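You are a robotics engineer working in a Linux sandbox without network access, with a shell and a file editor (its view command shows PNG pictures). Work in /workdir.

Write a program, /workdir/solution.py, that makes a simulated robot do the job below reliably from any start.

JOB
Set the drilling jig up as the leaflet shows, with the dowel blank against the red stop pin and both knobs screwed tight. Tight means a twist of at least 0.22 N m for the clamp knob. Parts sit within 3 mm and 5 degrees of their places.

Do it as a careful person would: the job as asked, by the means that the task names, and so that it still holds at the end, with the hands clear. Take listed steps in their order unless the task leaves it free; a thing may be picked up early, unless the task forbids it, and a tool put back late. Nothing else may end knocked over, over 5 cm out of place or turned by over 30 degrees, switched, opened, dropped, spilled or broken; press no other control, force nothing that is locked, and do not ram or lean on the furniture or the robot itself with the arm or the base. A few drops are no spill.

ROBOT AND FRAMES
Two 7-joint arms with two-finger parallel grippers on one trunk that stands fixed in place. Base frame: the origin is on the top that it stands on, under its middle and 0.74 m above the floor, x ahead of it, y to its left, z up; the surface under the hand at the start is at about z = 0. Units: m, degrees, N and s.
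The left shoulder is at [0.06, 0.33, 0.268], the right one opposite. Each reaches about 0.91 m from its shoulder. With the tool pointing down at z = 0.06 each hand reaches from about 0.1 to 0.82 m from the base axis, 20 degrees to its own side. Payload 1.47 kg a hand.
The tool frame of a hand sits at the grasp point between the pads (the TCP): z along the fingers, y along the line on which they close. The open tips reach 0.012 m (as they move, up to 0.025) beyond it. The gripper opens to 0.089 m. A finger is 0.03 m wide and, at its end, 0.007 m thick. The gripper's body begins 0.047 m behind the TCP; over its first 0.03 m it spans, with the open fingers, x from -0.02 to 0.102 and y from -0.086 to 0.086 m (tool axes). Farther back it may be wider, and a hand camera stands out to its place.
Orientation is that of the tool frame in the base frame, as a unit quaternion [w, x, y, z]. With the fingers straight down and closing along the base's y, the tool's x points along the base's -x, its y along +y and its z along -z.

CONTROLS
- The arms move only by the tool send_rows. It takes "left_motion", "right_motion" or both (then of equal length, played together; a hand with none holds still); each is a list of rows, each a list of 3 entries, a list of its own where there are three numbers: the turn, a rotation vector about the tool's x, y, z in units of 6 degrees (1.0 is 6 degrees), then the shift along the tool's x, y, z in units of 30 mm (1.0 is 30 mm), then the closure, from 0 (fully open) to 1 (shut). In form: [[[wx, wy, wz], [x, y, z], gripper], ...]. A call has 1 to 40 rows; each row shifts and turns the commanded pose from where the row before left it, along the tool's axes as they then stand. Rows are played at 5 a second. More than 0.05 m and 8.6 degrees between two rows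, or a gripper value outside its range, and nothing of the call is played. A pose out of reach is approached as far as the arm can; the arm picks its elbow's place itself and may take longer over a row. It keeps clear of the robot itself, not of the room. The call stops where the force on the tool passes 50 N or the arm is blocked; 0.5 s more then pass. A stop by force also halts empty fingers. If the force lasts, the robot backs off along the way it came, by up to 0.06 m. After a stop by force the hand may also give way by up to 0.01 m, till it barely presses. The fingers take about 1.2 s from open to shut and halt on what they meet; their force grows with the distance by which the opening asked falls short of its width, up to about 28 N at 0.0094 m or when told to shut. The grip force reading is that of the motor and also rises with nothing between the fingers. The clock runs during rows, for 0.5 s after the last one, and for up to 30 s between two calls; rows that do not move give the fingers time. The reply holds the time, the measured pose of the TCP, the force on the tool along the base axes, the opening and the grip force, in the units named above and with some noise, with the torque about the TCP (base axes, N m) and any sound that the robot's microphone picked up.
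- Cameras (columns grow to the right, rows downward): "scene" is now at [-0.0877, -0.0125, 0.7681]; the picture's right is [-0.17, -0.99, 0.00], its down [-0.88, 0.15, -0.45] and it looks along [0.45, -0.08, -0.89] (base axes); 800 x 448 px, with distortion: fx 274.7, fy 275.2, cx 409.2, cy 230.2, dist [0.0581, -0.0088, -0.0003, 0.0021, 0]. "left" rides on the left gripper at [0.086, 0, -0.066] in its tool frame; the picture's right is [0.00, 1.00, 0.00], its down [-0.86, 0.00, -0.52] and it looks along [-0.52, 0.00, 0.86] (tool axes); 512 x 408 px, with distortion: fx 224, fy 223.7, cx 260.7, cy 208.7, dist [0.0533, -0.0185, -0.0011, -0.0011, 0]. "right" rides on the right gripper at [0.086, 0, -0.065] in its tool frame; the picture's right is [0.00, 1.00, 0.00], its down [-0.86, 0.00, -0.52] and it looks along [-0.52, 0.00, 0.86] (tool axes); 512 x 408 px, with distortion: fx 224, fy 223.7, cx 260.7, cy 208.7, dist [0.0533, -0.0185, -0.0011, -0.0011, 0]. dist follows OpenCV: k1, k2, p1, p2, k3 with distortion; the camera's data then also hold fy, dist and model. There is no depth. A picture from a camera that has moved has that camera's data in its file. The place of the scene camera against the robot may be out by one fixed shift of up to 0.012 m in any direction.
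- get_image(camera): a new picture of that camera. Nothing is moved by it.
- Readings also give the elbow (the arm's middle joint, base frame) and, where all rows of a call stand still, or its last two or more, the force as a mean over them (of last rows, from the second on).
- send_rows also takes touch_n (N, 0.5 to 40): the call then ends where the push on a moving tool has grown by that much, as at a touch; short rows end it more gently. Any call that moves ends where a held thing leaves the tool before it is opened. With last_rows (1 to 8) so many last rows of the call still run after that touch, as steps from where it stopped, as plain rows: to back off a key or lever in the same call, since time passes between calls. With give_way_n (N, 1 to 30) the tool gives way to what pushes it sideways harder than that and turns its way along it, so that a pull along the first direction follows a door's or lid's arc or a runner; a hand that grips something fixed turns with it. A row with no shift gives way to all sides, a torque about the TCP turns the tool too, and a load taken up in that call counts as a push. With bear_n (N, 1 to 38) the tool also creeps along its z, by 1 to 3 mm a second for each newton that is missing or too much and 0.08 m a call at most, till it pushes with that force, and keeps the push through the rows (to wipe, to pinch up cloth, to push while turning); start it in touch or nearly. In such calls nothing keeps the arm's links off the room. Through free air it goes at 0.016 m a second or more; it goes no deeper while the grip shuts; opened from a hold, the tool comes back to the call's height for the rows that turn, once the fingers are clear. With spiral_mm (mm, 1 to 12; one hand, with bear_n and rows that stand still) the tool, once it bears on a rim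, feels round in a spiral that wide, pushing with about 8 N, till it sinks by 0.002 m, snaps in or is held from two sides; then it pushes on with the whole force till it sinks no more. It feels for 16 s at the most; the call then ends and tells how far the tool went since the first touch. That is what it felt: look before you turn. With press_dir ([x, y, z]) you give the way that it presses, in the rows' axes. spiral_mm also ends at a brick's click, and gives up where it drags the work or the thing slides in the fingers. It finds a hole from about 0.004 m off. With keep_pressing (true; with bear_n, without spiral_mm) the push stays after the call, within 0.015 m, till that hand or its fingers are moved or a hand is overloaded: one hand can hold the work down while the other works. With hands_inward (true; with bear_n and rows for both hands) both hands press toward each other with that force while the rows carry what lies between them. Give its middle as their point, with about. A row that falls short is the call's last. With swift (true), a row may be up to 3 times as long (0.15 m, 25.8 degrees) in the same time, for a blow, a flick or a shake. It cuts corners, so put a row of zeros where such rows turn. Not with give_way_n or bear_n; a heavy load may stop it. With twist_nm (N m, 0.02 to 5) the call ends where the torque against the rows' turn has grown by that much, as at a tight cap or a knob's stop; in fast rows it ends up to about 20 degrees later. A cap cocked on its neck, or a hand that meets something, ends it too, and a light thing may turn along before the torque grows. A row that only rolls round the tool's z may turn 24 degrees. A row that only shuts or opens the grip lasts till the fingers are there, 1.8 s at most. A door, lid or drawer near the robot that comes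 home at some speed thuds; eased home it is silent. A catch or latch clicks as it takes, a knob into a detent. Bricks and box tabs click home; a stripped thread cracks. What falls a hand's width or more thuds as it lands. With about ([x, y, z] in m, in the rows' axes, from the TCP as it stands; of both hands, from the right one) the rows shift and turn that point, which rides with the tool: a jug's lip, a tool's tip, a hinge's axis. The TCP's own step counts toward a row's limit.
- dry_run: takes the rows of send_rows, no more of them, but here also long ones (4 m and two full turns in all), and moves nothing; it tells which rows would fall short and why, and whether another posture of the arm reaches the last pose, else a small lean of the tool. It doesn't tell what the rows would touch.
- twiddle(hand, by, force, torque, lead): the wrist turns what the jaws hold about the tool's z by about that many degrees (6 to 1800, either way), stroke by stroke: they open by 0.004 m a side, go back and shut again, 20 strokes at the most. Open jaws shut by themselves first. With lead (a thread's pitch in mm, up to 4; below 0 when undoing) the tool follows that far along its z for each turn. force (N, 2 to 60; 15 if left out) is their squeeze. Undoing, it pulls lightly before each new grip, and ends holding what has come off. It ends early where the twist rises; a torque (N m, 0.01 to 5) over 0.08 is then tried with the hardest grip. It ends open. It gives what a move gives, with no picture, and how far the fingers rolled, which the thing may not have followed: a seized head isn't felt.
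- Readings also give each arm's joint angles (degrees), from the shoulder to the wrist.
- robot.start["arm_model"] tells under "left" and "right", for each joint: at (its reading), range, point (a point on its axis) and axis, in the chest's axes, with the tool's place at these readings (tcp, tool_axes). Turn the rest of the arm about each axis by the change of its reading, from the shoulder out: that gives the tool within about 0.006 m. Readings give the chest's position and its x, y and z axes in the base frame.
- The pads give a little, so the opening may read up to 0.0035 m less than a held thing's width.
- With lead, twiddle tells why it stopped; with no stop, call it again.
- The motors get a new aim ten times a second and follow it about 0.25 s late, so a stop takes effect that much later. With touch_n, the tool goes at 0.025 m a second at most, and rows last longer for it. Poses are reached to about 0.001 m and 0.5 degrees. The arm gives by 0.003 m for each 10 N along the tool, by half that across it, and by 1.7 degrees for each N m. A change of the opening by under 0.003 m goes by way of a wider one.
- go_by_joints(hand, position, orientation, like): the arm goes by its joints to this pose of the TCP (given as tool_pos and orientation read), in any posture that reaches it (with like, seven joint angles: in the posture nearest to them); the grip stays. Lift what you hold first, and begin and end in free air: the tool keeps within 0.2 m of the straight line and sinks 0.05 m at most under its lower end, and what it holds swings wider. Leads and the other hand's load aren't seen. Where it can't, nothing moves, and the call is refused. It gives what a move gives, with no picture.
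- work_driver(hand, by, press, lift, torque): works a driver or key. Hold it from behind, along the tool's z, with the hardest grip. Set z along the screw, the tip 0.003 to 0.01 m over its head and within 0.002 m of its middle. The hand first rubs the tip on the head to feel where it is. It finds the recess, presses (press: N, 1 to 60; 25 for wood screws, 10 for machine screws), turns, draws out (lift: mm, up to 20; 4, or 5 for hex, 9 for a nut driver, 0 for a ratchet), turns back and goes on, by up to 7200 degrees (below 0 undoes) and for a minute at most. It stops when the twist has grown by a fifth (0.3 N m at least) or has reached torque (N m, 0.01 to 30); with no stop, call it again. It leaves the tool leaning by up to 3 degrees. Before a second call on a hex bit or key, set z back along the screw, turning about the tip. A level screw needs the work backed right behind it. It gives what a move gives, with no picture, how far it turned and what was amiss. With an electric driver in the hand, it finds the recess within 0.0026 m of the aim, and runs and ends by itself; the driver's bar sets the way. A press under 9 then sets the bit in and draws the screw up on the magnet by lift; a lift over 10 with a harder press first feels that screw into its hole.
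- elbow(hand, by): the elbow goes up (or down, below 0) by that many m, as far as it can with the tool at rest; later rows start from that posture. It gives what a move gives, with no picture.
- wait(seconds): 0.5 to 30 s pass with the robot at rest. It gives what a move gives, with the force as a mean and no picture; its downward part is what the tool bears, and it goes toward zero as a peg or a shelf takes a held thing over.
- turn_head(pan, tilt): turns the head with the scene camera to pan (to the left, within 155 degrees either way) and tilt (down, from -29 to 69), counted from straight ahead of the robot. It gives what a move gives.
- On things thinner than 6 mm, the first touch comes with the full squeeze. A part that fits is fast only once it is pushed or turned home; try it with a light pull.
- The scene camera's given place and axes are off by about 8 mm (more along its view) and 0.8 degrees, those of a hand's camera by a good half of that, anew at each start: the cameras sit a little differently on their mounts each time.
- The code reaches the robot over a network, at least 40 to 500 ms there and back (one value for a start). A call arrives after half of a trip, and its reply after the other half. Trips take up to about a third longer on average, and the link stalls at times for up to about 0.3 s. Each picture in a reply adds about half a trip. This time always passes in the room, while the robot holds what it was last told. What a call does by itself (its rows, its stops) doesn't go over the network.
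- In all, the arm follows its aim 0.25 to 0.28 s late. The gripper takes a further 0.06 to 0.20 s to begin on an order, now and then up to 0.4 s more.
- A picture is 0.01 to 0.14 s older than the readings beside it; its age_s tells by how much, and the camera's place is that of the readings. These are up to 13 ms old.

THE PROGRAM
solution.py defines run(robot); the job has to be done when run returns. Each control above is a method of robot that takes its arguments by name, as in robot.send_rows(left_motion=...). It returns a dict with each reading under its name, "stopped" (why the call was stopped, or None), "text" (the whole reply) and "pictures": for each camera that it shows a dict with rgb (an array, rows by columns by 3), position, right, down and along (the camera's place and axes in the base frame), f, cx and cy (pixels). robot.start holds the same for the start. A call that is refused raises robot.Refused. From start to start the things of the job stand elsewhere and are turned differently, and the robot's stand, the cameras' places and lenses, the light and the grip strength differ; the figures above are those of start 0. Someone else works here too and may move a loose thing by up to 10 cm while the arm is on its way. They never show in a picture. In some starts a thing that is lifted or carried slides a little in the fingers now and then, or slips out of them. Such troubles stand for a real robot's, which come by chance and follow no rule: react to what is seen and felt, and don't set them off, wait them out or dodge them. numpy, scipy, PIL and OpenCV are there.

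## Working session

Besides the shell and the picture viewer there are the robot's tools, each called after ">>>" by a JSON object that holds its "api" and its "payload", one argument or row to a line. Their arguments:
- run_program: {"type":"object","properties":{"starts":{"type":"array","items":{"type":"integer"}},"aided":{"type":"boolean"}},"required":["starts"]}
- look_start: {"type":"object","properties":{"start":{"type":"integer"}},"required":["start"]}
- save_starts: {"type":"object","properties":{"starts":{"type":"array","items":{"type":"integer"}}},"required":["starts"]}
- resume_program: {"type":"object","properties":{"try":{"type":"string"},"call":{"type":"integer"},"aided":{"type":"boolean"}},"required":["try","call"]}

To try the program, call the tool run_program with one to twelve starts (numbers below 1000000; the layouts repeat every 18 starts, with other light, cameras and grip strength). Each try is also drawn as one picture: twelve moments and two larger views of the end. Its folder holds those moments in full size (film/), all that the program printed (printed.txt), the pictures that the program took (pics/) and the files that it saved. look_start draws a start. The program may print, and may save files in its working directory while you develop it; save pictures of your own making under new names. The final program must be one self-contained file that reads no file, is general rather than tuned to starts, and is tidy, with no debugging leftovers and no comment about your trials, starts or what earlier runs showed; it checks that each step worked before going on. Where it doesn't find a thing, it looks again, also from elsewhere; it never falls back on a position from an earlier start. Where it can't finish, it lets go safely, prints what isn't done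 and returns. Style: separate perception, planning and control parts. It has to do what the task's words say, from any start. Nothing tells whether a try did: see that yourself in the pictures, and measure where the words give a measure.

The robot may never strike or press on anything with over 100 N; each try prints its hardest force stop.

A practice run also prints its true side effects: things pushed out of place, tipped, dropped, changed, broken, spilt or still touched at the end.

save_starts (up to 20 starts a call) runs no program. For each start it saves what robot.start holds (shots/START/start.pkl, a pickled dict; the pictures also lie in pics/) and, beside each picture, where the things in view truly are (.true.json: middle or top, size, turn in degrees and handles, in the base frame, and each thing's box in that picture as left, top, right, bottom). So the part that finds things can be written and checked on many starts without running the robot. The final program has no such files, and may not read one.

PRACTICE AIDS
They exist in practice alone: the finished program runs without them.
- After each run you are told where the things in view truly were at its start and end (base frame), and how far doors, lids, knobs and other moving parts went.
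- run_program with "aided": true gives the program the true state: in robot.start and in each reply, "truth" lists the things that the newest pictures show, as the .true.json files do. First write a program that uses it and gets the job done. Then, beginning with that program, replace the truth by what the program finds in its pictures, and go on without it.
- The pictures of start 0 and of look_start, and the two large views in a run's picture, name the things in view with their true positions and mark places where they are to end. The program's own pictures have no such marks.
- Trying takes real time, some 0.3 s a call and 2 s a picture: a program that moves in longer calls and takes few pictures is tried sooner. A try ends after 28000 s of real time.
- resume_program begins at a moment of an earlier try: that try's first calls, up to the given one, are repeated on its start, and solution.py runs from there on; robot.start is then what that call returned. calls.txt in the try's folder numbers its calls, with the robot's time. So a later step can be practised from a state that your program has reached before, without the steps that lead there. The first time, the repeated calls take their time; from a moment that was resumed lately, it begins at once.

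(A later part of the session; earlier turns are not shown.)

```bash
cd /workdir && cat src/g_kin.py src/h_plan.py
```

```text
# ======================================================================================================================
# Planning
# ======================================================================================================================

def hand_balls(gap):
    """Balls (x, y, z, radius) that fill the hand at this opening, in the tool's frame."""
    half, tip = gap / 2 / MM, tip_reach(gap) / MM
    side = [(x, half + 3.5, tip - 4, 4) for x in (-11, -4, 4, 11)] + [(x, half + 3.5, tip, 0) for x in (-15, 15)]
    side += [(x, half + 6.5, tip - back, 7) for x in (-8, 0, 8) for back in (14, 24, 34)]
    side += [(0, half + 6, tip - 48, 14), (0, 44 + 0.68 * half, tip - 78, 13), (0, 26 + 0.84 * half, tip - 63, 11)]
    side += [(0, 33, -68, 21), (0, 25, -95, 30), (0, 16, -130, 38), (0, 42, -172, 14)]
    middle = [(0, 0, -68, 21), (-47, 0, -92, 18), (-47, 0, -114, 18), (92, 0, -80, 21), (60, 0, -105, 12),
              (0, 0, -180, 41), (0, 0, -220, 43), (0, 0, -255, 45)]
    return np.array(side + [(x, -y, z, r) for x, y, z, r in side] + middle) * MM


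def moved_balls(balls, origin, axes):
    centres = origin[..., None, :] + balls[:, :3] @ np.swapaxes(axes, -1, -2)
    return np.concatenate([centres, np.broadcast_to(balls[:, 3:], centres.shape[:-1] + (1,))], -1)


def ball_gaps(balls, others):
    """The free distance from each ball to the nearest of the others."""
    squares = (np.sum(balls[..., :3] ** 2, -1)[..., None] + np.sum(others[..., None, :, :3] ** 2, -1)
               - 2 * balls[..., :3] @ np.swapaxes(others[..., :3], -1, -2))
    return np.min(np.sqrt(np.maximum(squares, 0)) - others[..., None, :, 3], -1) - balls[..., 3]


class ArmModel:
    """The kinematics of one arm, with its joints' axes alternately along and across the links, and its bulk."""

    def __init__(self, model, chest):
        frame, points, axes = np.eye(4), [], []
        for axis, point, reading in zip(np.array(model["axis"]), np.array(model["point"]), model["at"]):
            points.append(carry(frame, point))
            axes.append(frame[:3, :3] @ axis)
            frame = frame @ pose(point) @ nudge(np.r_[0, 0, 0, -axis * reading * DEG]) @ pose(-point)
        in_plane = np.array([1.0, 0.0, 1.0])
        self.signs = np.sign(np.sum(axes, 1))
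        self.shoulder = points[0] + chest
        self.upper_arm = (points[3] - points[0]) * in_plane
        self.forearm = (points[5] - points[3]) * in_plane
        self.hand = (carry(frame, model["tcp"]) - points[5]) * in_plane
        self.tool_axes = np.round(frame[:3, :3] @ np.transpose(model["tool_axes"]))
        self.clockwise = self.signs[6] * self.tool_axes[2, 2]
        self.limits = np.array(model["range"]) * DEG
        self.column = COLUMN_BALLS + np.r_[self.shoulder[:2], 0, 0]
        self.fixed_balls = np.vstack([self.column, np.r_[self.shoulder, UPPER_ARM_BALLS[0, 3]]])

    def links(self, joints):
        """The origins and axes of shoulder, elbow, wrist and tool, for one posture or many."""
        q = np.moveaxis(np.asarray(joints) * self.signs, -1, 0)
        at_shoulder = rot_z(q[0]) @ rot_y(q[1])
        above_elbow = at_shoulder @ rot_z(q[2])
        at_elbow = above_elbow @ rot_y(q[3])
        at_wrist = at_elbow @ rot_z(q[4])
        beyond_wrist = at_wrist @ rot_y(q[5])
        elbow = self.shoulder + above_elbow @ self.upper_arm
        wrist = elbow + at_elbow @ self.forearm
        return [(self.shoulder + 0 * elbow, at_shoulder), (elbow, at_elbow), (wrist, at_wrist),
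                (wrist + beyond_wrist @ self.hand, beyond_wrist @ rot_z(q[6]) @ self.tool_axes)]

    def tool(self, joints):
        return pose(*self.links(joints)[-1])

    def balls(self, joints, on_tool):
        """The balls that fill the arm, from the shoulder out, and then the given ones that ride on its tool."""
        groups = [UPPER_ARM_BALLS, ELBOW_BALLS, WRIST_BALLS, on_tool]
        return np.concatenate([moved_balls(group, *link) for link, group in zip(self.links(joints), groups)], -2)

    def margins(self, joints):
        return np.minimum(joints - self.limits[:, 0], self.limits[:, 1] - joints)

    def postures(self, tool, step=10 * DEG):
        """The joint angles that reach a tool pose, for angles of the last joint a step apart."""
        heading = np.arctan2(*(tool[:3, 3] - self.shoulder)[1::-1])
        across = rot_z(heading)[:, 1] @ tool[:3, :3] @ self.tool_axes.T
        q7 = wrap(np.arctan2(across[0], across[1]) + np.arange(0, 2 * np.pi, step))
        beyond_wrist = tool[:3, :3] @ self.tool_axes.T @ rot_z(-q7)
        span = tool[:3, 3] - beyond_wrist @ self.hand - self.shoulder
        length = np.linalg.norm(span, axis=1)
        upper, fore = np.linalg.norm(self.upper_arm), np.linalg.norm(self.forearm)
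        bend = (length ** 2 - upper ** 2 - fore ** 2) / (2 * upper * fore)
        q4 = np.arccos(np.clip(bend, -1, 1)) + np.arctan2(*self.upper_arm[::2]) - np.arctan2(*self.forearm[::2])
        folded, line = self.upper_arm + rot_y(q4) @ self.forearm, span / length[:, None]
        elbow_up = (rot_z(np.arctan2(line[:, 1], line[:, 0]))
                    @ rot_y(np.arccos(line[:, 2]) - np.arctan2(folded[:, 0], folded[:, 2])))
        # The elbow swings round the line from shoulder to wrist until the forearm is square to the sixth axis.
        forearm, sixth = (elbow_up @ rot_y(q4))[..., 2], beyond_wrist[..., 1]
        fixed = np.sum(forearm * line, 1) * np.sum(line * sixth, 1)
        cosine, sine = np.sum(forearm * sixth, 1) - fixed, np.sum(np.cross(line, forearm) * sixth, 1)
        swing = -fixed / (np.hypot(cosine, sine) + 1e-12)
        solvable = (np.abs(bend) < 1) & (np.abs(swing) < 1)
        found = []
        for side, lean in itertools.product((1, -1), repeat=2):
            angle = np.arctan2(sine, cosine) + side * np.arccos(np.clip(swing, -1, 1))
            a = Rotation.from_rotvec(line * angle[:, None]).as_matrix() @ elbow_up
            b = np.swapaxes(a @ rot_y(q4), 1, 2) @ beyond_wrist
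            joints = self.signs * np.c_[
                np.arctan2(lean * a[:, 1, 2], lean * a[:, 0, 2]), lean * np.arccos(np.clip(a[:, 2, 2], -1, 1)),
                np.arctan2(lean * a[:, 2, 1], -lean * a[:, 2, 0]), q4,
                np.arctan2(-b[:, 0, 1], b[:, 1, 1]), np.arctan2(-b[:, 2, 0], b[:, 2, 2]), q7]
            found.append(joints[solvable & np.all(self.margins(joints) > 0, 1)])
        return np.vstack(found)


COLUMN_BALLS = MM * np.array([(0, 0, 0, 66), (0, 0, 40, 64), (0, 0, 75, 64), (0, 0, 100, 58), (0, 0, 130, 53), (0, 0, 170, 53),
                              (0, 0, 215, 53)])
UPPER_ARM_BALLS = MM * np.array([(0, 0, 0, 52), (0, 75, 0, 55), (0, 70, 60, 52), (0, 25, 115, 52), (0, 0, 180, 48),
                                 (0, 0, 235, 48)])
ELBOW_BALLS = MM * np.array([(0, 40, 0, 52), (0, -10, 0, 52), (0, -68, 0, 48), (-40, -68, 40, 45), (-77, -62, 80, 45),
                             (-77, -10, 90, 48), (-77, 0, 150, 46), (-77, 0, 205, 45)])
WRIST_BALLS = MM * np.array([(0, 0, -90, 45), (0, 45, -55, 42), (0, 62, 0, 44), (0, 0, 0, 45)])

FIRST_WRIST_BALL = len(UPPER_ARM_BALLS) + len(ELBOW_BALLS)


def solids_of(shape, frame, margin):
    """The shape's convex solids at this pose, grown by a margin, each as the normals and offsets of its faces."""
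    return [(normals @ frame[:3, :3].T, offsets + normals @ frame[:3, :3].T @ frame[:3, 3] + margin)
            for normals, offsets in shape.solids]


def behind(normal, offset):
    """The solid that fills everything behind a plane."""
    return np.array([normal], float), np.array([offset])


class Obstacles:
    def __init__(self, solids):
        self.normals, self.offsets = (np.concatenate(column) for column in zip(*solids))
        self.firsts = np.cumsum([0] + [len(offsets) for _, offsets in solids[:-1]])

    def distances(self, points):
        """At least how far each point is from the nearest solid."""
        batches = np.array_split(points.reshape(-1, 3), points.size // 1500 + 1)
        return np.concatenate([np.maximum.reduceat(batch @ self.normals.T - self.offsets, self.firsts, 1).min(1)
                               for batch in batches]).reshape(points.shape[:-1])


class Planner:
    """Chooses postures and ways for one arm among convex solids and the balls that fill the other arm."""

    def __init__(self, arm, solids, other_arm):
        self.arm, self.obstacles, self.other_arm = arm, Obstacles(solids), other_arm

    def gaps(self, balls):
        """The free distance round each ball; the bigger ones are less sure of their place."""
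        room = self.obstacles.distances(balls[..., :3]) - balls[..., 3]
        unsure = np.interp(balls[..., 3], [0.015, 0.045], [0, 0.01])
        return np.minimum(room - unsure, ball_gaps(balls, self.other_arm) - 0.02)

    def clearance(self, joints, on_tool):
        """The free distance round each ball of the arm, from the room and from the arm's own first links."""
        balls = self.arm.balls(joints, on_tool)
        gaps, outer = self.gaps(balls), balls[..., FIRST_WRIST_BALL:, :]
        own = np.minimum(ball_gaps(outer, self.arm.column), ball_gaps(outer, balls[..., :len(UPPER_ARM_BALLS), :]))
        gaps[..., FIRST_WRIST_BALL:] = np.minimum(gaps[..., FIRST_WRIST_BALL:], own - 0.02)
        return gaps

    def strain(self, joints):
        """How awkward postures are: near a joint's end, with the elbow swung aside, or with it close to something."""
        cramped = np.maximum(1 - self.arm.margins(joints) / EASY_MARGINS, 0)
        shoulder, elbow, wrist, _ = (origin for origin, _ in self.arm.links(joints))
        sideways = np.cross(wrist - shoulder, UP)
        swing = np.sum((elbow - shoulder) * sideways, -1) / (np.linalg.norm(sideways, axis=-1) + 1e-6)
        room = self.clearance(joints, np.zeros((0, 4)))[..., 2:].min(-1)
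        return (6 * np.sum(cramped ** 2, -1) + 8 * np.abs(swing) + 10 * np.maximum(0.4 - elbow[..., 2], 0)
                + 0.4 * np.abs(joints[..., 2]) + 0.25 * np.abs(joints[..., 4]) + 30 * np.maximum(0.04 - room, 0))

    def stance(self, tools, on_tool, near=None):
        """The cost and the postures of the easiest way for the tool to pass through nearby poses, or None."""
        spare = min(self.gaps(moved_balls(on_tool, tool[:3, 3], tool[:3, :3])).min() for tool in tools)
        if spare < 0:
            return None
        costs, chains = None, []
        for tool in tools:
            joints = self.arm.postures(tool, 5 * DEG)
            joints = joints[self.arm.margins(joints).min(1) > 4 * DEG]
            joints = joints[self.clearance(joints, on_tool[on_tool[:, 3] > 0.01]).min(1) > 0]
            if not len(joints):
                return None
            strain = self.strain(joints) / len(tools)
            if costs is None:
                costs, chains = strain + (0 if near is None else effort(joints, near)), joints[:, None]
            else:
                steps = np.abs(joints[:, None] - chains[:, -1]).max(2)
                total = costs + np.where(steps < 40 * DEG, 0.5 * steps, np.inf)
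                costs = total.min(1) + strain
                chains = np.concatenate([chains[total.argmin(1)], joints[:, None]], 1)
        cost = costs.min() + 200 * max(0.006 - spare, 0)
        return (cost, chains[costs.argmin()]) if np.isfinite(cost) else None

    def rolls(self, joints, on_tool):
        """The postures through which the last joint alone can roll the tool clockwise, for one stroke at a knob."""
        postures = joints + np.outer(np.arange(0, 121, 10) * DEG, np.eye(7)[6]) * self.arm.clockwise
        free = (self.clearance(postures, on_tool).min(1) > 0) & (self.arm.margins(postures)[:, 6] > 22 * DEG)
        return postures[:np.argmin(np.r_[free, False])]

    def raised(self, joints):
        """The nearest posture with the tool somewhat higher."""
        postures = self.arm.postures(shifted(self.arm.tool(joints), 0.07 * UP), 5 * DEG)
        return min(postures, key=lambda posture: effort(posture, joints), default=joints)

    def route(self, start, goal, on_tool):
        """Postures that lead from start to goal in straight lines of the joints, or None.

        What is too close to something at either end may stay as close, and no closer, on its way out.
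        """
        pinched = [np.minimum(self.clearance(end, on_tool) - 2 * MM, 0) for end in (start, goal)]
        leeway = np.where(np.arange(len(pinched[0])) < FIRST_WRIST_BALL, 1.5, 0.25)

        def free(first, last):
            joints = np.linspace(first, last, int(effort(first, last) / 0.012) + 2)
            allowed = [(effort(joints, end)[:, None] < leeway) * depth for end, depth in zip((start, goal), pinched)]
            return np.all(self.clearance(joints, on_tool) >= np.minimum(*allowed))

        trees = [[[end], [end, above]] if free(end, above := self.raised(end)) else [[end]] for end in (start, goal)]
        way = next((out + back[::-1] for out in trees[0] for back in trees[1] if free(out[-1], back[-1])), None)
        chance = np.random.default_rng(0)
        for attempt in range(0 if way else 1200):
            grown, other = trees[attempt % 2], trees[1 - attempt % 2]
            wish = start + chance.random() * (goal - start) + chance.normal(size=7) * min(0.1 + attempt / 200, 1.2)
            wish = np.clip(wish, self.arm.limits[:, 0] + 6 * DEG, self.arm.limits[:, 1] - 6 * DEG)
            branch = min(grown, key=lambda branch: effort(branch[-1], wish))
            tip = branch[-1] + (wish - branch[-1]) * min(1, chance.uniform(0.1, 0.5) / effort(wish, branch[-1]))
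            if free(branch[-1], tip):
                grown.append(branch + [tip])
                facing = min(other, key=lambda branch: effort(branch[-1], tip))
                if free(tip, facing[-1]):
                    way = (grown[-1] + facing[::-1])[::-1 if attempt % 2 else 1]
                    break
        if way is None:
            return None
        kept = [0]
        while kept[-1] < len(way) - 1:
            kept.append(next(index for index in range(len(way) - 1, kept[-1], -1)
                             if index == kept[-1] + 1 or free(way[kept[-1]], way[index])))
        return [way[index] for index in kept[1:]]


EASY_MARGINS = DEG * np.array([25, 20, 25, 16, 30, 20, 45])
SWEEP = np.array([0.45, 0.45, 0.3, 0.4, 0.2, 0.25, 0.08])


def effort(joints, others):
    """About how far the arm sweeps between postures."""
    return np.abs(joints - others) @ SWEEP


class Room:
    """What is known of the table: the wall beside it, the leaflets, the jig, the parts and their holders."""

    def __init__(self):
        self.wall, self.base, self.leaflets, self.holders, self.parts = None, None, [], {}, kit()
        self.doubt = 12 * MM

    @property
    def back(self):
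        return min([frame[0, 3] + 0.193 for frame in self.leaflets], default=0.55)

    @property
    def area(self):
        return (0.0, self.back), (self.wall, self.base[1, 3] + 0.5)

    def seat(self, part):
        return self.base @ pose(np.array(part.seat) * MM)
< truncated lines 269-270 >
... def over_jig(self, point, margin=0.0):
        return bool(np.all(np.abs(carry(inverse(self.base), point)[:2]) < BASE.corners.max(0)[:2] + margin))

    def hover(self, frame):
        """The height to which a part is lifted from this pose, and from which it is lowered to it."""
        return 0.122 if self.over_jig(frame[:3, 3]) else PASSING_HEIGHT + 0.012

    def free_spots(self, part):
        """Poses on the table with room round them for the part: some near it, then some that both arms reach."""
        grid = table_grid((0.18, 0.5), (self.wall + 0.08, self.base[1, 3] + 0.28), 0.02, 0.01).reshape(-1, 3)
        spots = [pose(point * (1, 1, 0), self.base[:3, :3]) for point in grid]
        outline = np.array([carry(spot, part.kind.shape.corners * (1, 1, 0) + 0.01 * UP) for spot in spots])
        room = Obstacles(self.solids(part)[1:]).distances(outline).min(1)
        columns = np.linalg.norm(np.abs(grid[:, :2]) - (0.06, 0.33), axis=1)
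        costs = (np.linalg.norm(grid - (part.frame[:3, 3] + self.base[:3, 3]) / 2, axis=1)
                 + 3 * np.maximum(0.27 - columns, 0) + 8 * np.maximum(0.055 - room, 0))
        near, shared = (peaks(np.where(room > 0.025, 1 / cost, 0)[None], grid[None], 0.06, 4)
                        for cost in (costs, costs + 4 * np.maximum(np.abs(grid[:, 1]) - 0.15, 0)))
        return [spots[index] for _, index in dict.fromkeys(near + shared)]

    def allows(self, part, frame):
        """Whether the part can lie in this pose: neither in mid-air, nor in the table or another loose part."""
        points = carry(frame, np.vstack([part.kind.shape.corners, part.kind.shape.points]))
        loose = [solid for other in self.parts if other is not part and other.frame is not None and not other.seated
                 for solid in solids_of(other.kind.shape, other.frame, 0.0)]
        return (np.mean(Obstacles([behind(UP, -1 * MM), *loose]).distances(points) < -1.5 * MM) < 0.15
                and Obstacles(self.solids(part)).distances(points).min() < 0.012)

    def fixtures(self):
        return [(STAND, np.eye(4)), (BASE, self.base)] + [(LEAFLET, frame) for frame in self.leaflets]

    def things(self, but=None):
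        return self.fixtures() + [(part.kind.shape, part.frame) for part in self.parts
                                  if part.frame is not None and part is not but]

    def solids(self, but=None, passing=False):
        """All that the arm must keep clear of; in passing, it keeps above whatever else may lie on the table."""
        solids = [behind(UP, PASSING_HEIGHT if passing else 0.0), behind((0, 1, 0), self.wall + 2 * MM + self.doubt),
                  behind((-1, 0, 0), 8 * MM + self.doubt - self.back)]
        for shape, frame in self.things(but) + list(self.holders.values()):
            margin = {LEAFLET: 4 * MM + self.doubt, STAND: 7 * MM}.get(shape, 0.5 * MM)
            solids += solids_of(shape, frame, margin + (8 * MM if passing else 0))
        return solids


PASSING_HEIGHT = 0.066


def load_balls(shape, grip):
    """Points all over a held thing, as balls in the tool's frame."""
    points = carry(grip, np.vstack([shape.corners[::2], shape.points[::6]] + [rod[0] for rod in shape.rods]))
    return np.c_[points, np.zeros(len(points))]


def viewpoints(point, height, heading):
    """Poses of the tool at this height from which its camera looks down on the point, each with a cost."""
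    for turn, slant in itertools.product((0, -20, 20, -40, 40), (15, 0, 28, 38)):
        yaw, ahead = (heading + turn) * DEG, (height + 0.066) * np.tan(slant * DEG) - 0.086
        yield hanging(np.r_[point[:2], height] + ahead * rot_z(yaw)[:, 0], yaw), abs(turn) / 30 + abs(slant - 15) / 20


def waiting_postures(planner):
    """Easy postures in which an arm waits high on its own side, and the strain of each."""
    arm, found = planner.arm, []
    for bearing, reach, height in itertools.product(range(-20, 91, 15), (0.17, 0.25), (0.34, 0.44)):
        yaw = np.sign(arm.shoulder[1]) * bearing * DEG
        found.append(arm.postures(hanging(arm.shoulder * (1, 1, 0) + reach * rot_z(yaw)[:, 0] + height * UP, yaw)))
    joints = np.vstack(found)
    joints = joints[(arm.margins(joints).min(1) > 10 * DEG) & (np.abs(joints[:, 4]) < 90 * DEG)]
    joints = joints[planner.clearance(joints, hand_balls(FULL_GAP)).min(1) > 5 * MM]
    return joints, planner.strain(joints)


def turns_of(period):
    """The turns about its z axis that bring a part with this period into a like pose."""
    return [upright(yaw=yaw * DEG) for yaw in range(0, 360, period or 15)]


def lowest(shape, frame):
    return carry(frame, shape.corners)[:, 2].min()


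def grips_for(shape, pinch, lean, floors):
    """The part's poses in a tool that leans so far about its closing axis, the deepest holds first.

    Each floor is a direction in the part's frame, and the height along it below which the fingertips may not reach.
    """
    axes, width, holds = pinch.axes(lean), pinch.width * MM, []
    tips = np.array([0.015, width / 2 + 0.011])
    for aside in np.array([0, -5, 5, -10, 10]) * MM:
        middle = np.array(pinch.contact) * MM + aside * axes[:, 0]
        deepest = min([0.014] + [(middle @ up - tips @ np.abs(up @ axes[:, :2]) - height) / -(axes[:, 2] @ up)
                                 for up, height in floors])
        for depth in [deepest, *np.arange(deepest - 3 * MM, 2 * MM, -3 * MM)]:
            holds.append((depth - 0.22 * abs(aside), middle + (depth - tip_reach(width)) * axes[:, 2]))
    own, balls = Obstacles(shape.solids), hand_balls(width + 0.005)
    tools = [pose(position, axes) for merit, position in sorted(holds, key=lambda hold: -hold[0]) if merit > -2 * MM]
    return [inverse(tool) for tool in tools if np.all(own.distances(carry(tool, balls[:, :3])) > 0.6 * balls[:, 3])]


def floor_under(shape, frame):
    """The floor for the fingertips when the part stands in this pose."""
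    return frame[2, :3], (shape.corners @ frame[2, :3]).min() + 1.3 * MM


def backed_off(tool, rise):
    """The tool so much higher, by a way that keeps what lies between its pads in their middle."""
    way = UP - tool[2, 1] * tool[:3, 1]
    return shifted(tool, rise * way / way[2])


def slant_of(tool):
    return np.pi - tilt_of(tool)


def stage_of(frame):
    """0 for a part that is about upright, 1 for one on its side, 2 for one on its head."""
    return round(tilt_of(frame) / (90 * DEG))


@dataclass
class Stand:
    """How an arm holds a part at one place: the part's pose, and the arm's postures above it and at it."""
    cost: float
    frame: np.ndarray
    postures: np.ndarray
    opening: float
    stroke: float = 0.0  # how far the tool can roll there


@dataclass
class Transfer:
    """One way to move a part."""
    cost: float
    side: str
    width: float
    grip: np.ndarray
    start: Stand
    goal: Stand
    to_seat: bool

    def holds(self):
        """The hand and the pose of its tool at either end."""
        return [(self.side, stand.frame @ inverse(self.grip)) for stand in (self.start, self.goal)]


class Mover:
    """Plans how the arms bring one part to its seat: at once, or by way of a free spot on the table."""

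    def __init__(self, room, part, arms, joints, balked):
        self.room, self.part, self.kind, self.joints, self.balked = room, part, part.kind, joints, balked
        self.patience = 1  # how many holds are tried for each pinch and lean
        solids = room.solids(part)
        self.planners = {side: Planner(arms[side], solids, arms[other].fixed_balls)
                         for side, other in itertools.permutations(arms)}

    def stand(self, side, frames, grip, width, near):
        """The easiest way to hold the part at one of its like poses, or None."""
        options = []
        for frame in frames:
            tool = frame @ inverse(grip)
            rise = max(self.room.hover(frame) - lowest(self.kind.shape, frame), 0.03)
            balks = sum(side == who and distance < 0.02 and angle < 25 * DEG
                        for who, (distance, angle) in ((who, separation(tool, at)) for who, at in self.balked))
            for spare in (0.012, 0.006):
                opening = min(width + spare, FULL_GAP)
                if stance := self.planners[side].stance([backed_off(tool, rise), tool], hand_balls(opening), near):
                    options.append(Stand(stance[0] + (0.012 - spare) * 200 + 2 * balks, frame, stance[1], opening))
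                    break
        return min(options, key=lambda option: option.cost, default=None)

    def stand_to_turn(self, side, frames, grip, width, near):
        """The same for a knob on its stud, where the tool also needs room to roll."""
        options = []
        for stand in filter(None, (self.stand(side, [frame], grip, width, near) for frame in frames)):
            rolls = self.planners[side].rolls(stand.postures[1], hand_balls(width + 0.009))
            if len(rolls) > 4:
                stand.stroke = abs(rolls[-1, 6] - rolls[0, 6])
                stand.cost += 120 * DEG / stand.stroke - 1
                stand.postures = np.vstack([stand.postures, rolls[4::4]])
                options.append(stand)
        return min(options, key=lambda option: option.cost, default=None)

    def turning(self):
        """The easiest way to take hold of a knob that is on its stud, or None."""
        pinch, options = self.kind.pinches[0], []
        grip, width = grips_for(self.kind.shape, pinch, 0, [(UP, pinch.floor * MM)])[0], pinch.width * MM
        for side in self.planners:
            if stand := self.stand_to_turn(side, self.seats(), grip, width, self.joints[side]):
                options.append(Transfer(stand.cost, side, width, grip, stand, stand, True))
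        return min(options, key=lambda option: option.cost, default=None)

    def seats(self):
        return [self.room.seat(self.part) @ turn for turn in turns_of(0 if self.kind is KNOB else self.kind.period)]

    def holds(self, start, pinch, lean, floors):
        """The grips by which the part can be taken from this pose, each with the like poses that it suits."""
        axes, groups = pinch.axes(lean), {}
        spins = (0, 15, -15, 25, -25) if self.kind is DOWEL else (0,)
        frames = [self.kind.turned(start, rot_x(spin * DEG)) @ turn
                  for spin in spins for turn in turns_of(self.kind.period)]
        for frame in sorted(frames, key=lambda frame: abs(frame[2, :3] @ axes[:, 1])):
            if abs(frame[2, :3] @ axes[:, 1]) < np.sin(40 * DEG) and slant_of(frame[:3, :3] @ axes) < MOST_SLANT:
                groups.setdefault(tuple(np.round(frame[2, :3], 2)), []).append(frame)
        for frames in groups.values():
            for grip in grips_for(self.kind.shape, pinch, lean, floors + [floor_under(self.kind.shape, frames[0])]):
                yield grip, frames

    def transfers(self, start, goals, leans, to_seat):
        """The ways to take the part from a pose to one of the goals, with the tool leaning on it by these angles."""
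        for side, pinch, lean in itertools.product(self.planners, self.kind.pinches, leans):
            axes, width = pinch.axes(lean), pinch.width * MM
            ends = [goal for goal in goals
                    if abs(goal[2, :3] @ axes[:, 1]) < 0.1 and slant_of(goal[:3, :3] @ axes) < MOST_SLANT]
            if not ends:
                continue
            floors = [floor_under(self.kind.shape, ends[0])] + [(UP, pinch.floor * MM)] * to_seat
            for grip, starts in itertools.islice(self.holds(start, pinch, lean, floors), self.patience):
                if first := self.stand(side, starts, grip, width, self.joints[side]):
                    stand = self.stand_to_turn if to_seat and self.kind is KNOB else self.stand
                    last = stand(side, ends, grip, width, first.postures[0])
                    dbg('   option', side, pinch.heading, lean, to_seat, round(first.cost, 1), last and round(last.cost, 1))  #dbg
                    if last:
                        slants = sum(slant_of(end.frame @ inverse(grip)) for end in (first, last))
                        cost = first.cost + last.cost + pinch.cost + slants / (20 * DEG)
                        yield Transfer(cost, side, width, grip, first, last, to_seat)
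                    break

    def easiest(self, start, goals, leans, to_seat):
        """The easiest transfer to one of the goals, or None; the leans are tried in turn until one is easy."""
        options = []
        for lean in leans:
            options += self.transfers(start, goals, {lean % 360, -lean % 360}, to_seat)
            if any(option.cost < EASY for option in options):
                break
        return min(options, key=lambda option: option.cost, default=None)

    def direct(self, start):
        """The easiest transfer from this pose to the seat, or None."""
        if stage_of(start):
            leans = (30, 45, 58) if self.kind is PIN else ()
        else:
            leans = (0,) if self.kind is KNOB else (0, 15, 30)
        return self.easiest(start, self.seats(), leans, True)

    def rests(self, spot, stage):
        """The poses of this stage in which the part can be laid down at a spot."""
        frames = [frame for frame in map(self.kind.lying, ((0, 0), *self.kind.tumbles)) if stage_of(frame) == stage]
        if stage == 0:
            return [spot @ turn @ frames[0] for turn in turns_of(self.kind.period)]
        return [spot @ turn @ frame @ flip for turn in turns_of(30) for frame in frames for flip in turns_of(180)]

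    def relay(self, start):
        """The easiest transfer to a free spot, where the part is more upright or else easier to take, or None."""
        stage = stage_of(start)
        for goal_stage in dict.fromkeys([max(stage - (self.kind is not PIN), 0), stage]):
            for spot in self.room.free_spots(self.part):
                goals = self.rests(spot, goal_stage)
                if stage == 0 and not ((onward := self.direct(spot)) and onward.cost < 2 * EASY):
                    continue
                if goal_stage == stage == 1:
                    goals = [goal for goal in goals if goal[0, 2] < -0.7]
                if transfer := self.easiest(start, goals, LEANS[stage + goal_stage], False):
                    return transfer
        return None

    def best(self):
        for self.patience in (1, 60):
            direct = self.direct(self.part.frame)
            if direct and direct.cost < 2 * EASY:
                return direct
            relay = self.relay(self.part.frame)
            if relay or direct:
                return relay if relay and (direct is None or relay.cost + EASY < direct.cost) else direct
        return None


EASY, MOST_SLANT = 7.0, 63 * DEG
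# The tool's leans on a part (degrees), by the sum of its stages where it is taken and where it is laid down.
LEANS = [(0, 15, 30, 45), (45, 30, 58), (90, 75, 105, 60, 120), (135, 150, 122), (180, 165, 150)]
```

```bash
cd /workdir && cat src/i_hand.py src/j_crew.py
```

```text
# ======================================================================================================================
# Control
# ======================================================================================================================

class Trouble(Exception):
    """A move or a look didn't come off as planned."""


class Refusal(Trouble):
    """A move can't be made at all."""


class Defeat(Exception):
    """There is nothing left to try."""


class Hand:
    """One arm with its gripper and camera. Both hands share one dictionary with the latest readings."""

    def __init__(self, robot, readings, side):
        self.robot, self.readings, self.side = robot, readings, side
        self.arm = ArmModel(readings["arm_model"][side], np.array(readings["chest position"]))
        self.camera = Camera(readings["pictures"][side], self.tool)
        self.aim, self.closure = self.tool, 0.0
        self.load, self.grip, self.width = None, None, None  # the part held, its pose in the tool's frame, its width

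    def reading(self, name):
        return np.array(self.readings[f"{self.side}_{name}"], float)

    @property
    def tool(self):
        return pose(self.reading("tool_pos"), Rotation.from_quat(np.roll(self.reading("orientation"), -1)).as_matrix())

    @property
    def joints(self):
        return self.reading("joint angles") * DEG

    @property
    def gap(self):
        return float(self.reading("finger_gap"))

    def call(self, control, **arguments):
        """Runs one of the robot's controls, and tells why it stopped early, if it did."""
        try:
            reply = getattr(self.robot, control)(**arguments)
        except self.robot.Refused as refusal:
            raise Refusal(f"the {self.side} arm refused a move: {refusal}") from None
        self.readings.update(reply)
        if self.load is not None and self.gap < self.width - 7 * MM:
            part, self.load, self.aim = self.load, None, self.tool
            part.lose(self.tool[:3, 3])
            raise Trouble(f"the {part.kind.name} slipped out of the {self.side} hand")
        return reply["stopped"]

    def send(self, rows, **options):
        """Plays rows of shift (m) and turn (rad) in the tool's axes, and keeps track of the pose they aim at."""
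        motion = [[list(row[3:] / (6 * DEG)), list(row[:3] / 0.03), self.closure] for row in np.array(rows, float)]
        stopped = self.call("send_rows", **{f"{self.side}_motion": motion}, **options)
        for row in rows:
            self.aim = self.aim @ nudge(row)
        if stopped or "bear_n" in options or separation(self.aim, self.tool)[0] > 6 * MM:
            self.aim = self.tool
        return stopped

    def rest(self, rows=2):
        self.send(np.zeros((rows, 6)))

    def rows_to(self, target, shares):
        """Rows that take the tool along the straight way to the target, through these shares of it."""
        way = inverse(self.aim) @ target
        turn = Rotation.from_matrix(way[:3, :3]).as_rotvec()
        return [(share - before) * np.r_[Rotation.from_rotvec(-before * turn).apply(way[:3, 3]), turn]
                for before, share in zip(np.r_[0, shares], shares)]

    def glide(self, target, step=0.02):
        """Moves the tool straight to the target through free air, easing in and out."""
        for _ in range(2):
            distance, angle = separation(self.aim, target)
            count = int(np.ceil(1.6 * max(distance / step, angle / (7 * DEG)))) + 1
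            shares = (1 - np.cos(np.linspace(0, np.pi, min(count, 38) + 1)[1:])) / 2
            if stopped := self.send(self.rows_to(target, shares) + [np.zeros(6)] * 2):
                raise Trouble(f"the {self.side} hand was {stopped}")
            if separation(self.tool, target)[0] < 2 * MM or np.linalg.norm(self.reading("wrist_force")) > 3:
                break
            self.aim = self.tool
        self.check_arrival(target)

    def check_arrival(self, target):
        distance, angle = separation(self.tool, target)
        if distance > 4 * MM or angle > 3 * DEG:
            raise Trouble(f"the {self.side} hand fell short of its place")

    def feel(self, target, step, force):
        """Moves the tool straight toward the target by so much a row, and tells whether it touched something."""
        while True:
            count = max(int(np.ceil(separation(self.aim, target)[0] / step)), 1)
            rows = self.rows_to(target, np.arange(1, count + 1) / count) + [np.zeros(6)]
            if self.send(rows[:40], touch_n=force):
                return True
            if count < 40:
                self.check_arrival(target)
                return False

    def wiggle(self):
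        """Bears down and feels round in a small spiral, until what the hand holds sinks or is held from two sides."""
        self.send(np.zeros((5, 6)), bear_n=6, spiral_mm=3, press_dir=list(-self.aim[2, :3]))

    def tug(self):
        """Pulls lightly upward, and tells whether what the hand holds stays where it is."""
        start = self.tool[2, 3]
        for _ in range(10):
            self.send(self.rows_to(shifted(self.aim, 1.5 * MM * UP), [1.0]) + [np.zeros(6)] * 3)
            if self.reading("wrist_force")[2] < -3.5:
                return True
            if self.tool[2, 3] > start + 4 * MM:
                break
        return False

    def screw(self, point, angle, step, **options):
        """Turns the tool clockwise about the vertical through a point, and tells whether it was stopped."""
        count = int(np.ceil(angle / step - 1e-6))
        turn = upright(z=-PITCH * MM * angle / count / (2 * np.pi), yaw=-angle / count)
        way = inverse(self.aim) @ pose(point) @ turn @ pose(-point) @ self.aim
        return self.send([np.r_[way[:3, 3], Rotation.from_matrix(way[:3, :3]).as_rotvec()]] * count + [np.zeros(6)],
                         **options)

    def roll_back(self, target):
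        """Rolls the open hand back to the target, and sets it right if it has strayed."""
        angle = yaw_of(inverse(self.aim) @ target)
        count = int(abs(angle) / (22 * DEG)) + 1
        if stopped := self.send([np.r_[0, 0, 0, 0, 0, angle / count]] * count + [np.zeros(6)] * 2):
            raise Trouble(f"the {self.side} hand was {stopped}")
        distance, angle = separation(self.tool, target)
        if distance > 1.5 * MM or angle > 2 * DEG:
            self.aim = self.tool
            self.glide(target)

    def swing(self, route):
        """Goes by the joints through the postures, in legs so short that the arm can only take the planned way.

        Where the robot refuses even a very short leg, the tool goes straight over it instead.
        """
        for start, goal in zip([self.joints] + route, route):
            leg, done = 1 / np.ceil(np.max(np.abs(goal - start) / LONGEST_LEG) + 1e-9), 0.0
            while done < 0.999:
                shares = dict.fromkeys(min(done + length * leg, 1.0) for length in (1, 0.5, 1.4, 0.75, 0.25))
                done = next((share for share in shares if self.reach(start + share * (goal - start))), None)
                if done is None:
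                    done = min(shares)
                    self.glide(self.arm.tool(start + done * (goal - start)))
        self.rest()

    def reach(self, joints):
        """Goes to a nearby posture, and tells whether the robot would."""
        tool = self.arm.tool(joints)
        try:
            stopped = self.call("go_by_joints", hand=self.side, position=list(tool[:3, 3]), like=list(joints / DEG),
                                orientation=list(np.roll(Rotation.from_matrix(tool[:3, :3]).as_quat(), 1)))
        except Refusal:
            return False
        self.aim = self.tool if stopped else tool
        if stopped:
            raise Trouble(f"the {self.side} arm was {stopped}")
        return True

    def open_to(self, gap):
        closure = float(np.clip(1 - gap / FULL_GAP, 0, 1))
        if closure != self.closure:
            self.closure = closure
            self.rest()

    def shut_on(self, width):
        """Grips with all its force, and tells whether a thing of this width is between the fingers."""
        self.open_to(width - 0.015)
        if self.reading("grasp_force") < 15:
            self.rest()
        return abs(self.gap - width + 1 * MM) < 3 * MM

    def balls(self):
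        """The balls that fill the hand and what it holds, in the tool's frame."""
        held = [] if self.load is None else [load_balls(self.load.kind.shape, self.grip)]
        return np.vstack([hand_balls(self.gap), *held])

    def bulk(self, joints=None):
        """The balls that fill the whole arm, in this posture or the present one."""
        return np.vstack([self.arm.column, self.arm.balls(self.joints if joints is None else joints, self.balls())])

    def view(self, picture, other):
        """A picture of this hand's camera, with both arms where they are now."""
        links = self.bulk()[:len(COLUMN_BALLS) + FIRST_WRIST_BALL]
        return View(picture["rgb"], self.camera, self.tool, [(finger_shape(self.gap), self.tool)],
                    np.vstack([links, other.bulk()]))


LONGEST_LEG = DEG * np.array([45, 35, 45, 35, 60, 50, 200])


class Crew:
    """Both hands at work in the room: one moves while the other waits out of its way."""

    def __init__(self, robot, room):
        self.robot, self.room, self.readings = robot, room, dict(robot.start)
        self.hands = {side: Hand(robot, self.readings, side) for side in ("right", "left")}
        self.right, self.left = self.hands.values()

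    def other(self, hand):
        return self.left if hand is self.right else self.right

    def look(self, hand):
        return hand.view(self.robot.get_image(camera=hand.side)["pictures"][hand.side], self.other(hand))

    def look_from_head(self):
        picture = self.robot.get_image(camera="scene")["pictures"]["scene"]
        return View(picture["rgb"], Camera(picture, np.eye(4)), np.eye(4),
                    balls=np.vstack([hand.bulk() for hand in self.hands.values()]))

    def planner(self, hand):
        """Plans for the hand as if the other arm were out of the way."""
        return Planner(hand.arm, self.room.solids(hand.load), self.other(hand).arm.fixed_balls)

    def go(self, hand, joints):
        """Takes the arm to a posture by a free way."""
        planner = Planner(hand.arm, self.room.solids(hand.load, passing=True), self.other(hand).bulk())
        route = planner.route(hand.joints, joints, hand.balls())
        dbg(' go', hand.side, fmt(hand.arm.tool(joints)), np.round(joints / DEG), 'route', route and len(route))  #dbg
        if route is None:
            raise Refusal(f"there is no free way for the {hand.side} arm")
        hand.swing(route)

    def make_way(self, hand, postures):
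        """Has the other arm wait high on its own side, clear of the hand's way through the postures and of the jig."""
        other = self.other(hand)
        way = np.vstack([np.linspace(*leg, 4) for leg in zip([hand.joints, *postures], postures)])
        passing, working = (np.vstack([hand.arm.balls(joints, hand.balls()) for joints in some]) for some in (way, postures))
        passing = np.vstack([passing[passing[:, 3] > 0.012],
                             [(*carry(self.room.base, (x, 0, z)), 0.04) for x in (-0.1, 0.1) for z in (0.2, 0.35)]])
        joints, costs = waiting_postures(self.planner(other))
        staying = costs.min() + (-1 if effort(joints, other.joints).min() < 0.15 else 30)
        free = ball_gaps(other.arm.balls(joints, hand_balls(FULL_GAP))[:, 2:], hand.bulk()).min(1) > 0.025
        joints, costs = np.vstack([joints[free], other.joints]), np.r_[costs[free], staying]
        best, least = None, np.inf
        for posture, cost in sorted(zip(joints, costs + effort(joints, other.joints)), key=lambda option: option[1]):
            if cost < least:
                balls = other.arm.balls(posture, hand_balls(FULL_GAP))[1:]
                cost += 20 * max(0.12 - ball_gaps(balls[2:], passing).min(), 0)
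                cost += 400 * max(0.028 - ball_gaps(balls, working).min(), 0)
                best, least = (posture, cost) if cost < least else (best, least)
        if effort(best, other.joints) > 0.01:
            self.go(other, best)

    def withdraw(self, hand):
        """Lifts the hand, and what it holds, straight up until it is above all that stands round it."""
        lowest_point = carry(hand.tool, hand.balls()[:, :3])[:, 2].min()
        if (rise := self.room.hover(hand.tool) + 0.004 - lowest_point) > 2 * MM:
            hand.glide(shifted(hand.aim, rise * UP), 0.012)

    def release(self, hand):
        part, hand.load = hand.load, None
        part.lose((hand.tool @ hand.grip)[:3, 3])
        hand.open_to(hand.width + 0.008)

    def free_hands(self):
        """Leaves both hands empty and above the things on the table; a held part is first lowered until it rests."""
        for hand in self.hands.values():
            with suppress(Trouble):
                if hand.load is not None:
                    hand.feel(shifted(hand.aim, -hand.aim[2, 3] * UP), 2 * MM, 3)
            with suppress(Trouble):
                if hand.load is not None:
                    self.release(hand)
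                elif hand.reading("grasp_force") > 5:
                    hand.open_to(hand.gap + 0.008)
                self.withdraw(hand)

    def park(self):
        """Leaves both hands empty and high on their own sides."""
        if self.room.base is not None:
            self.free_hands()
            for hand in self.hands.values():
                with suppress(Trouble):
                    self.make_way(hand, [hand.joints])

    def look_at(self, hand, point, height, heading, most=6.0):
        """A picture of the point from about this height and heading, or None if the arm can't easily take one."""
        planner, options = self.planner(hand), []
        for tool, cost in viewpoints(point, height, heading):
            if stance := planner.stance([tool], hand_balls(FULL_GAP), hand.joints):
                options.append((stance[0] + cost, stance[1][0]))
        cost, joints = min(options, key=lambda option: option[0], default=(np.inf, None))
        if cost > most:
            dbg(' no view', hand.side, point, height, heading, cost)  #dbg
            return None
        try:
            self.make_way(hand, [joints])
            hand.open_to(FULL_GAP)
            self.go(hand, joints)
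        except Refusal:
            return None
        return self.look(hand)
```

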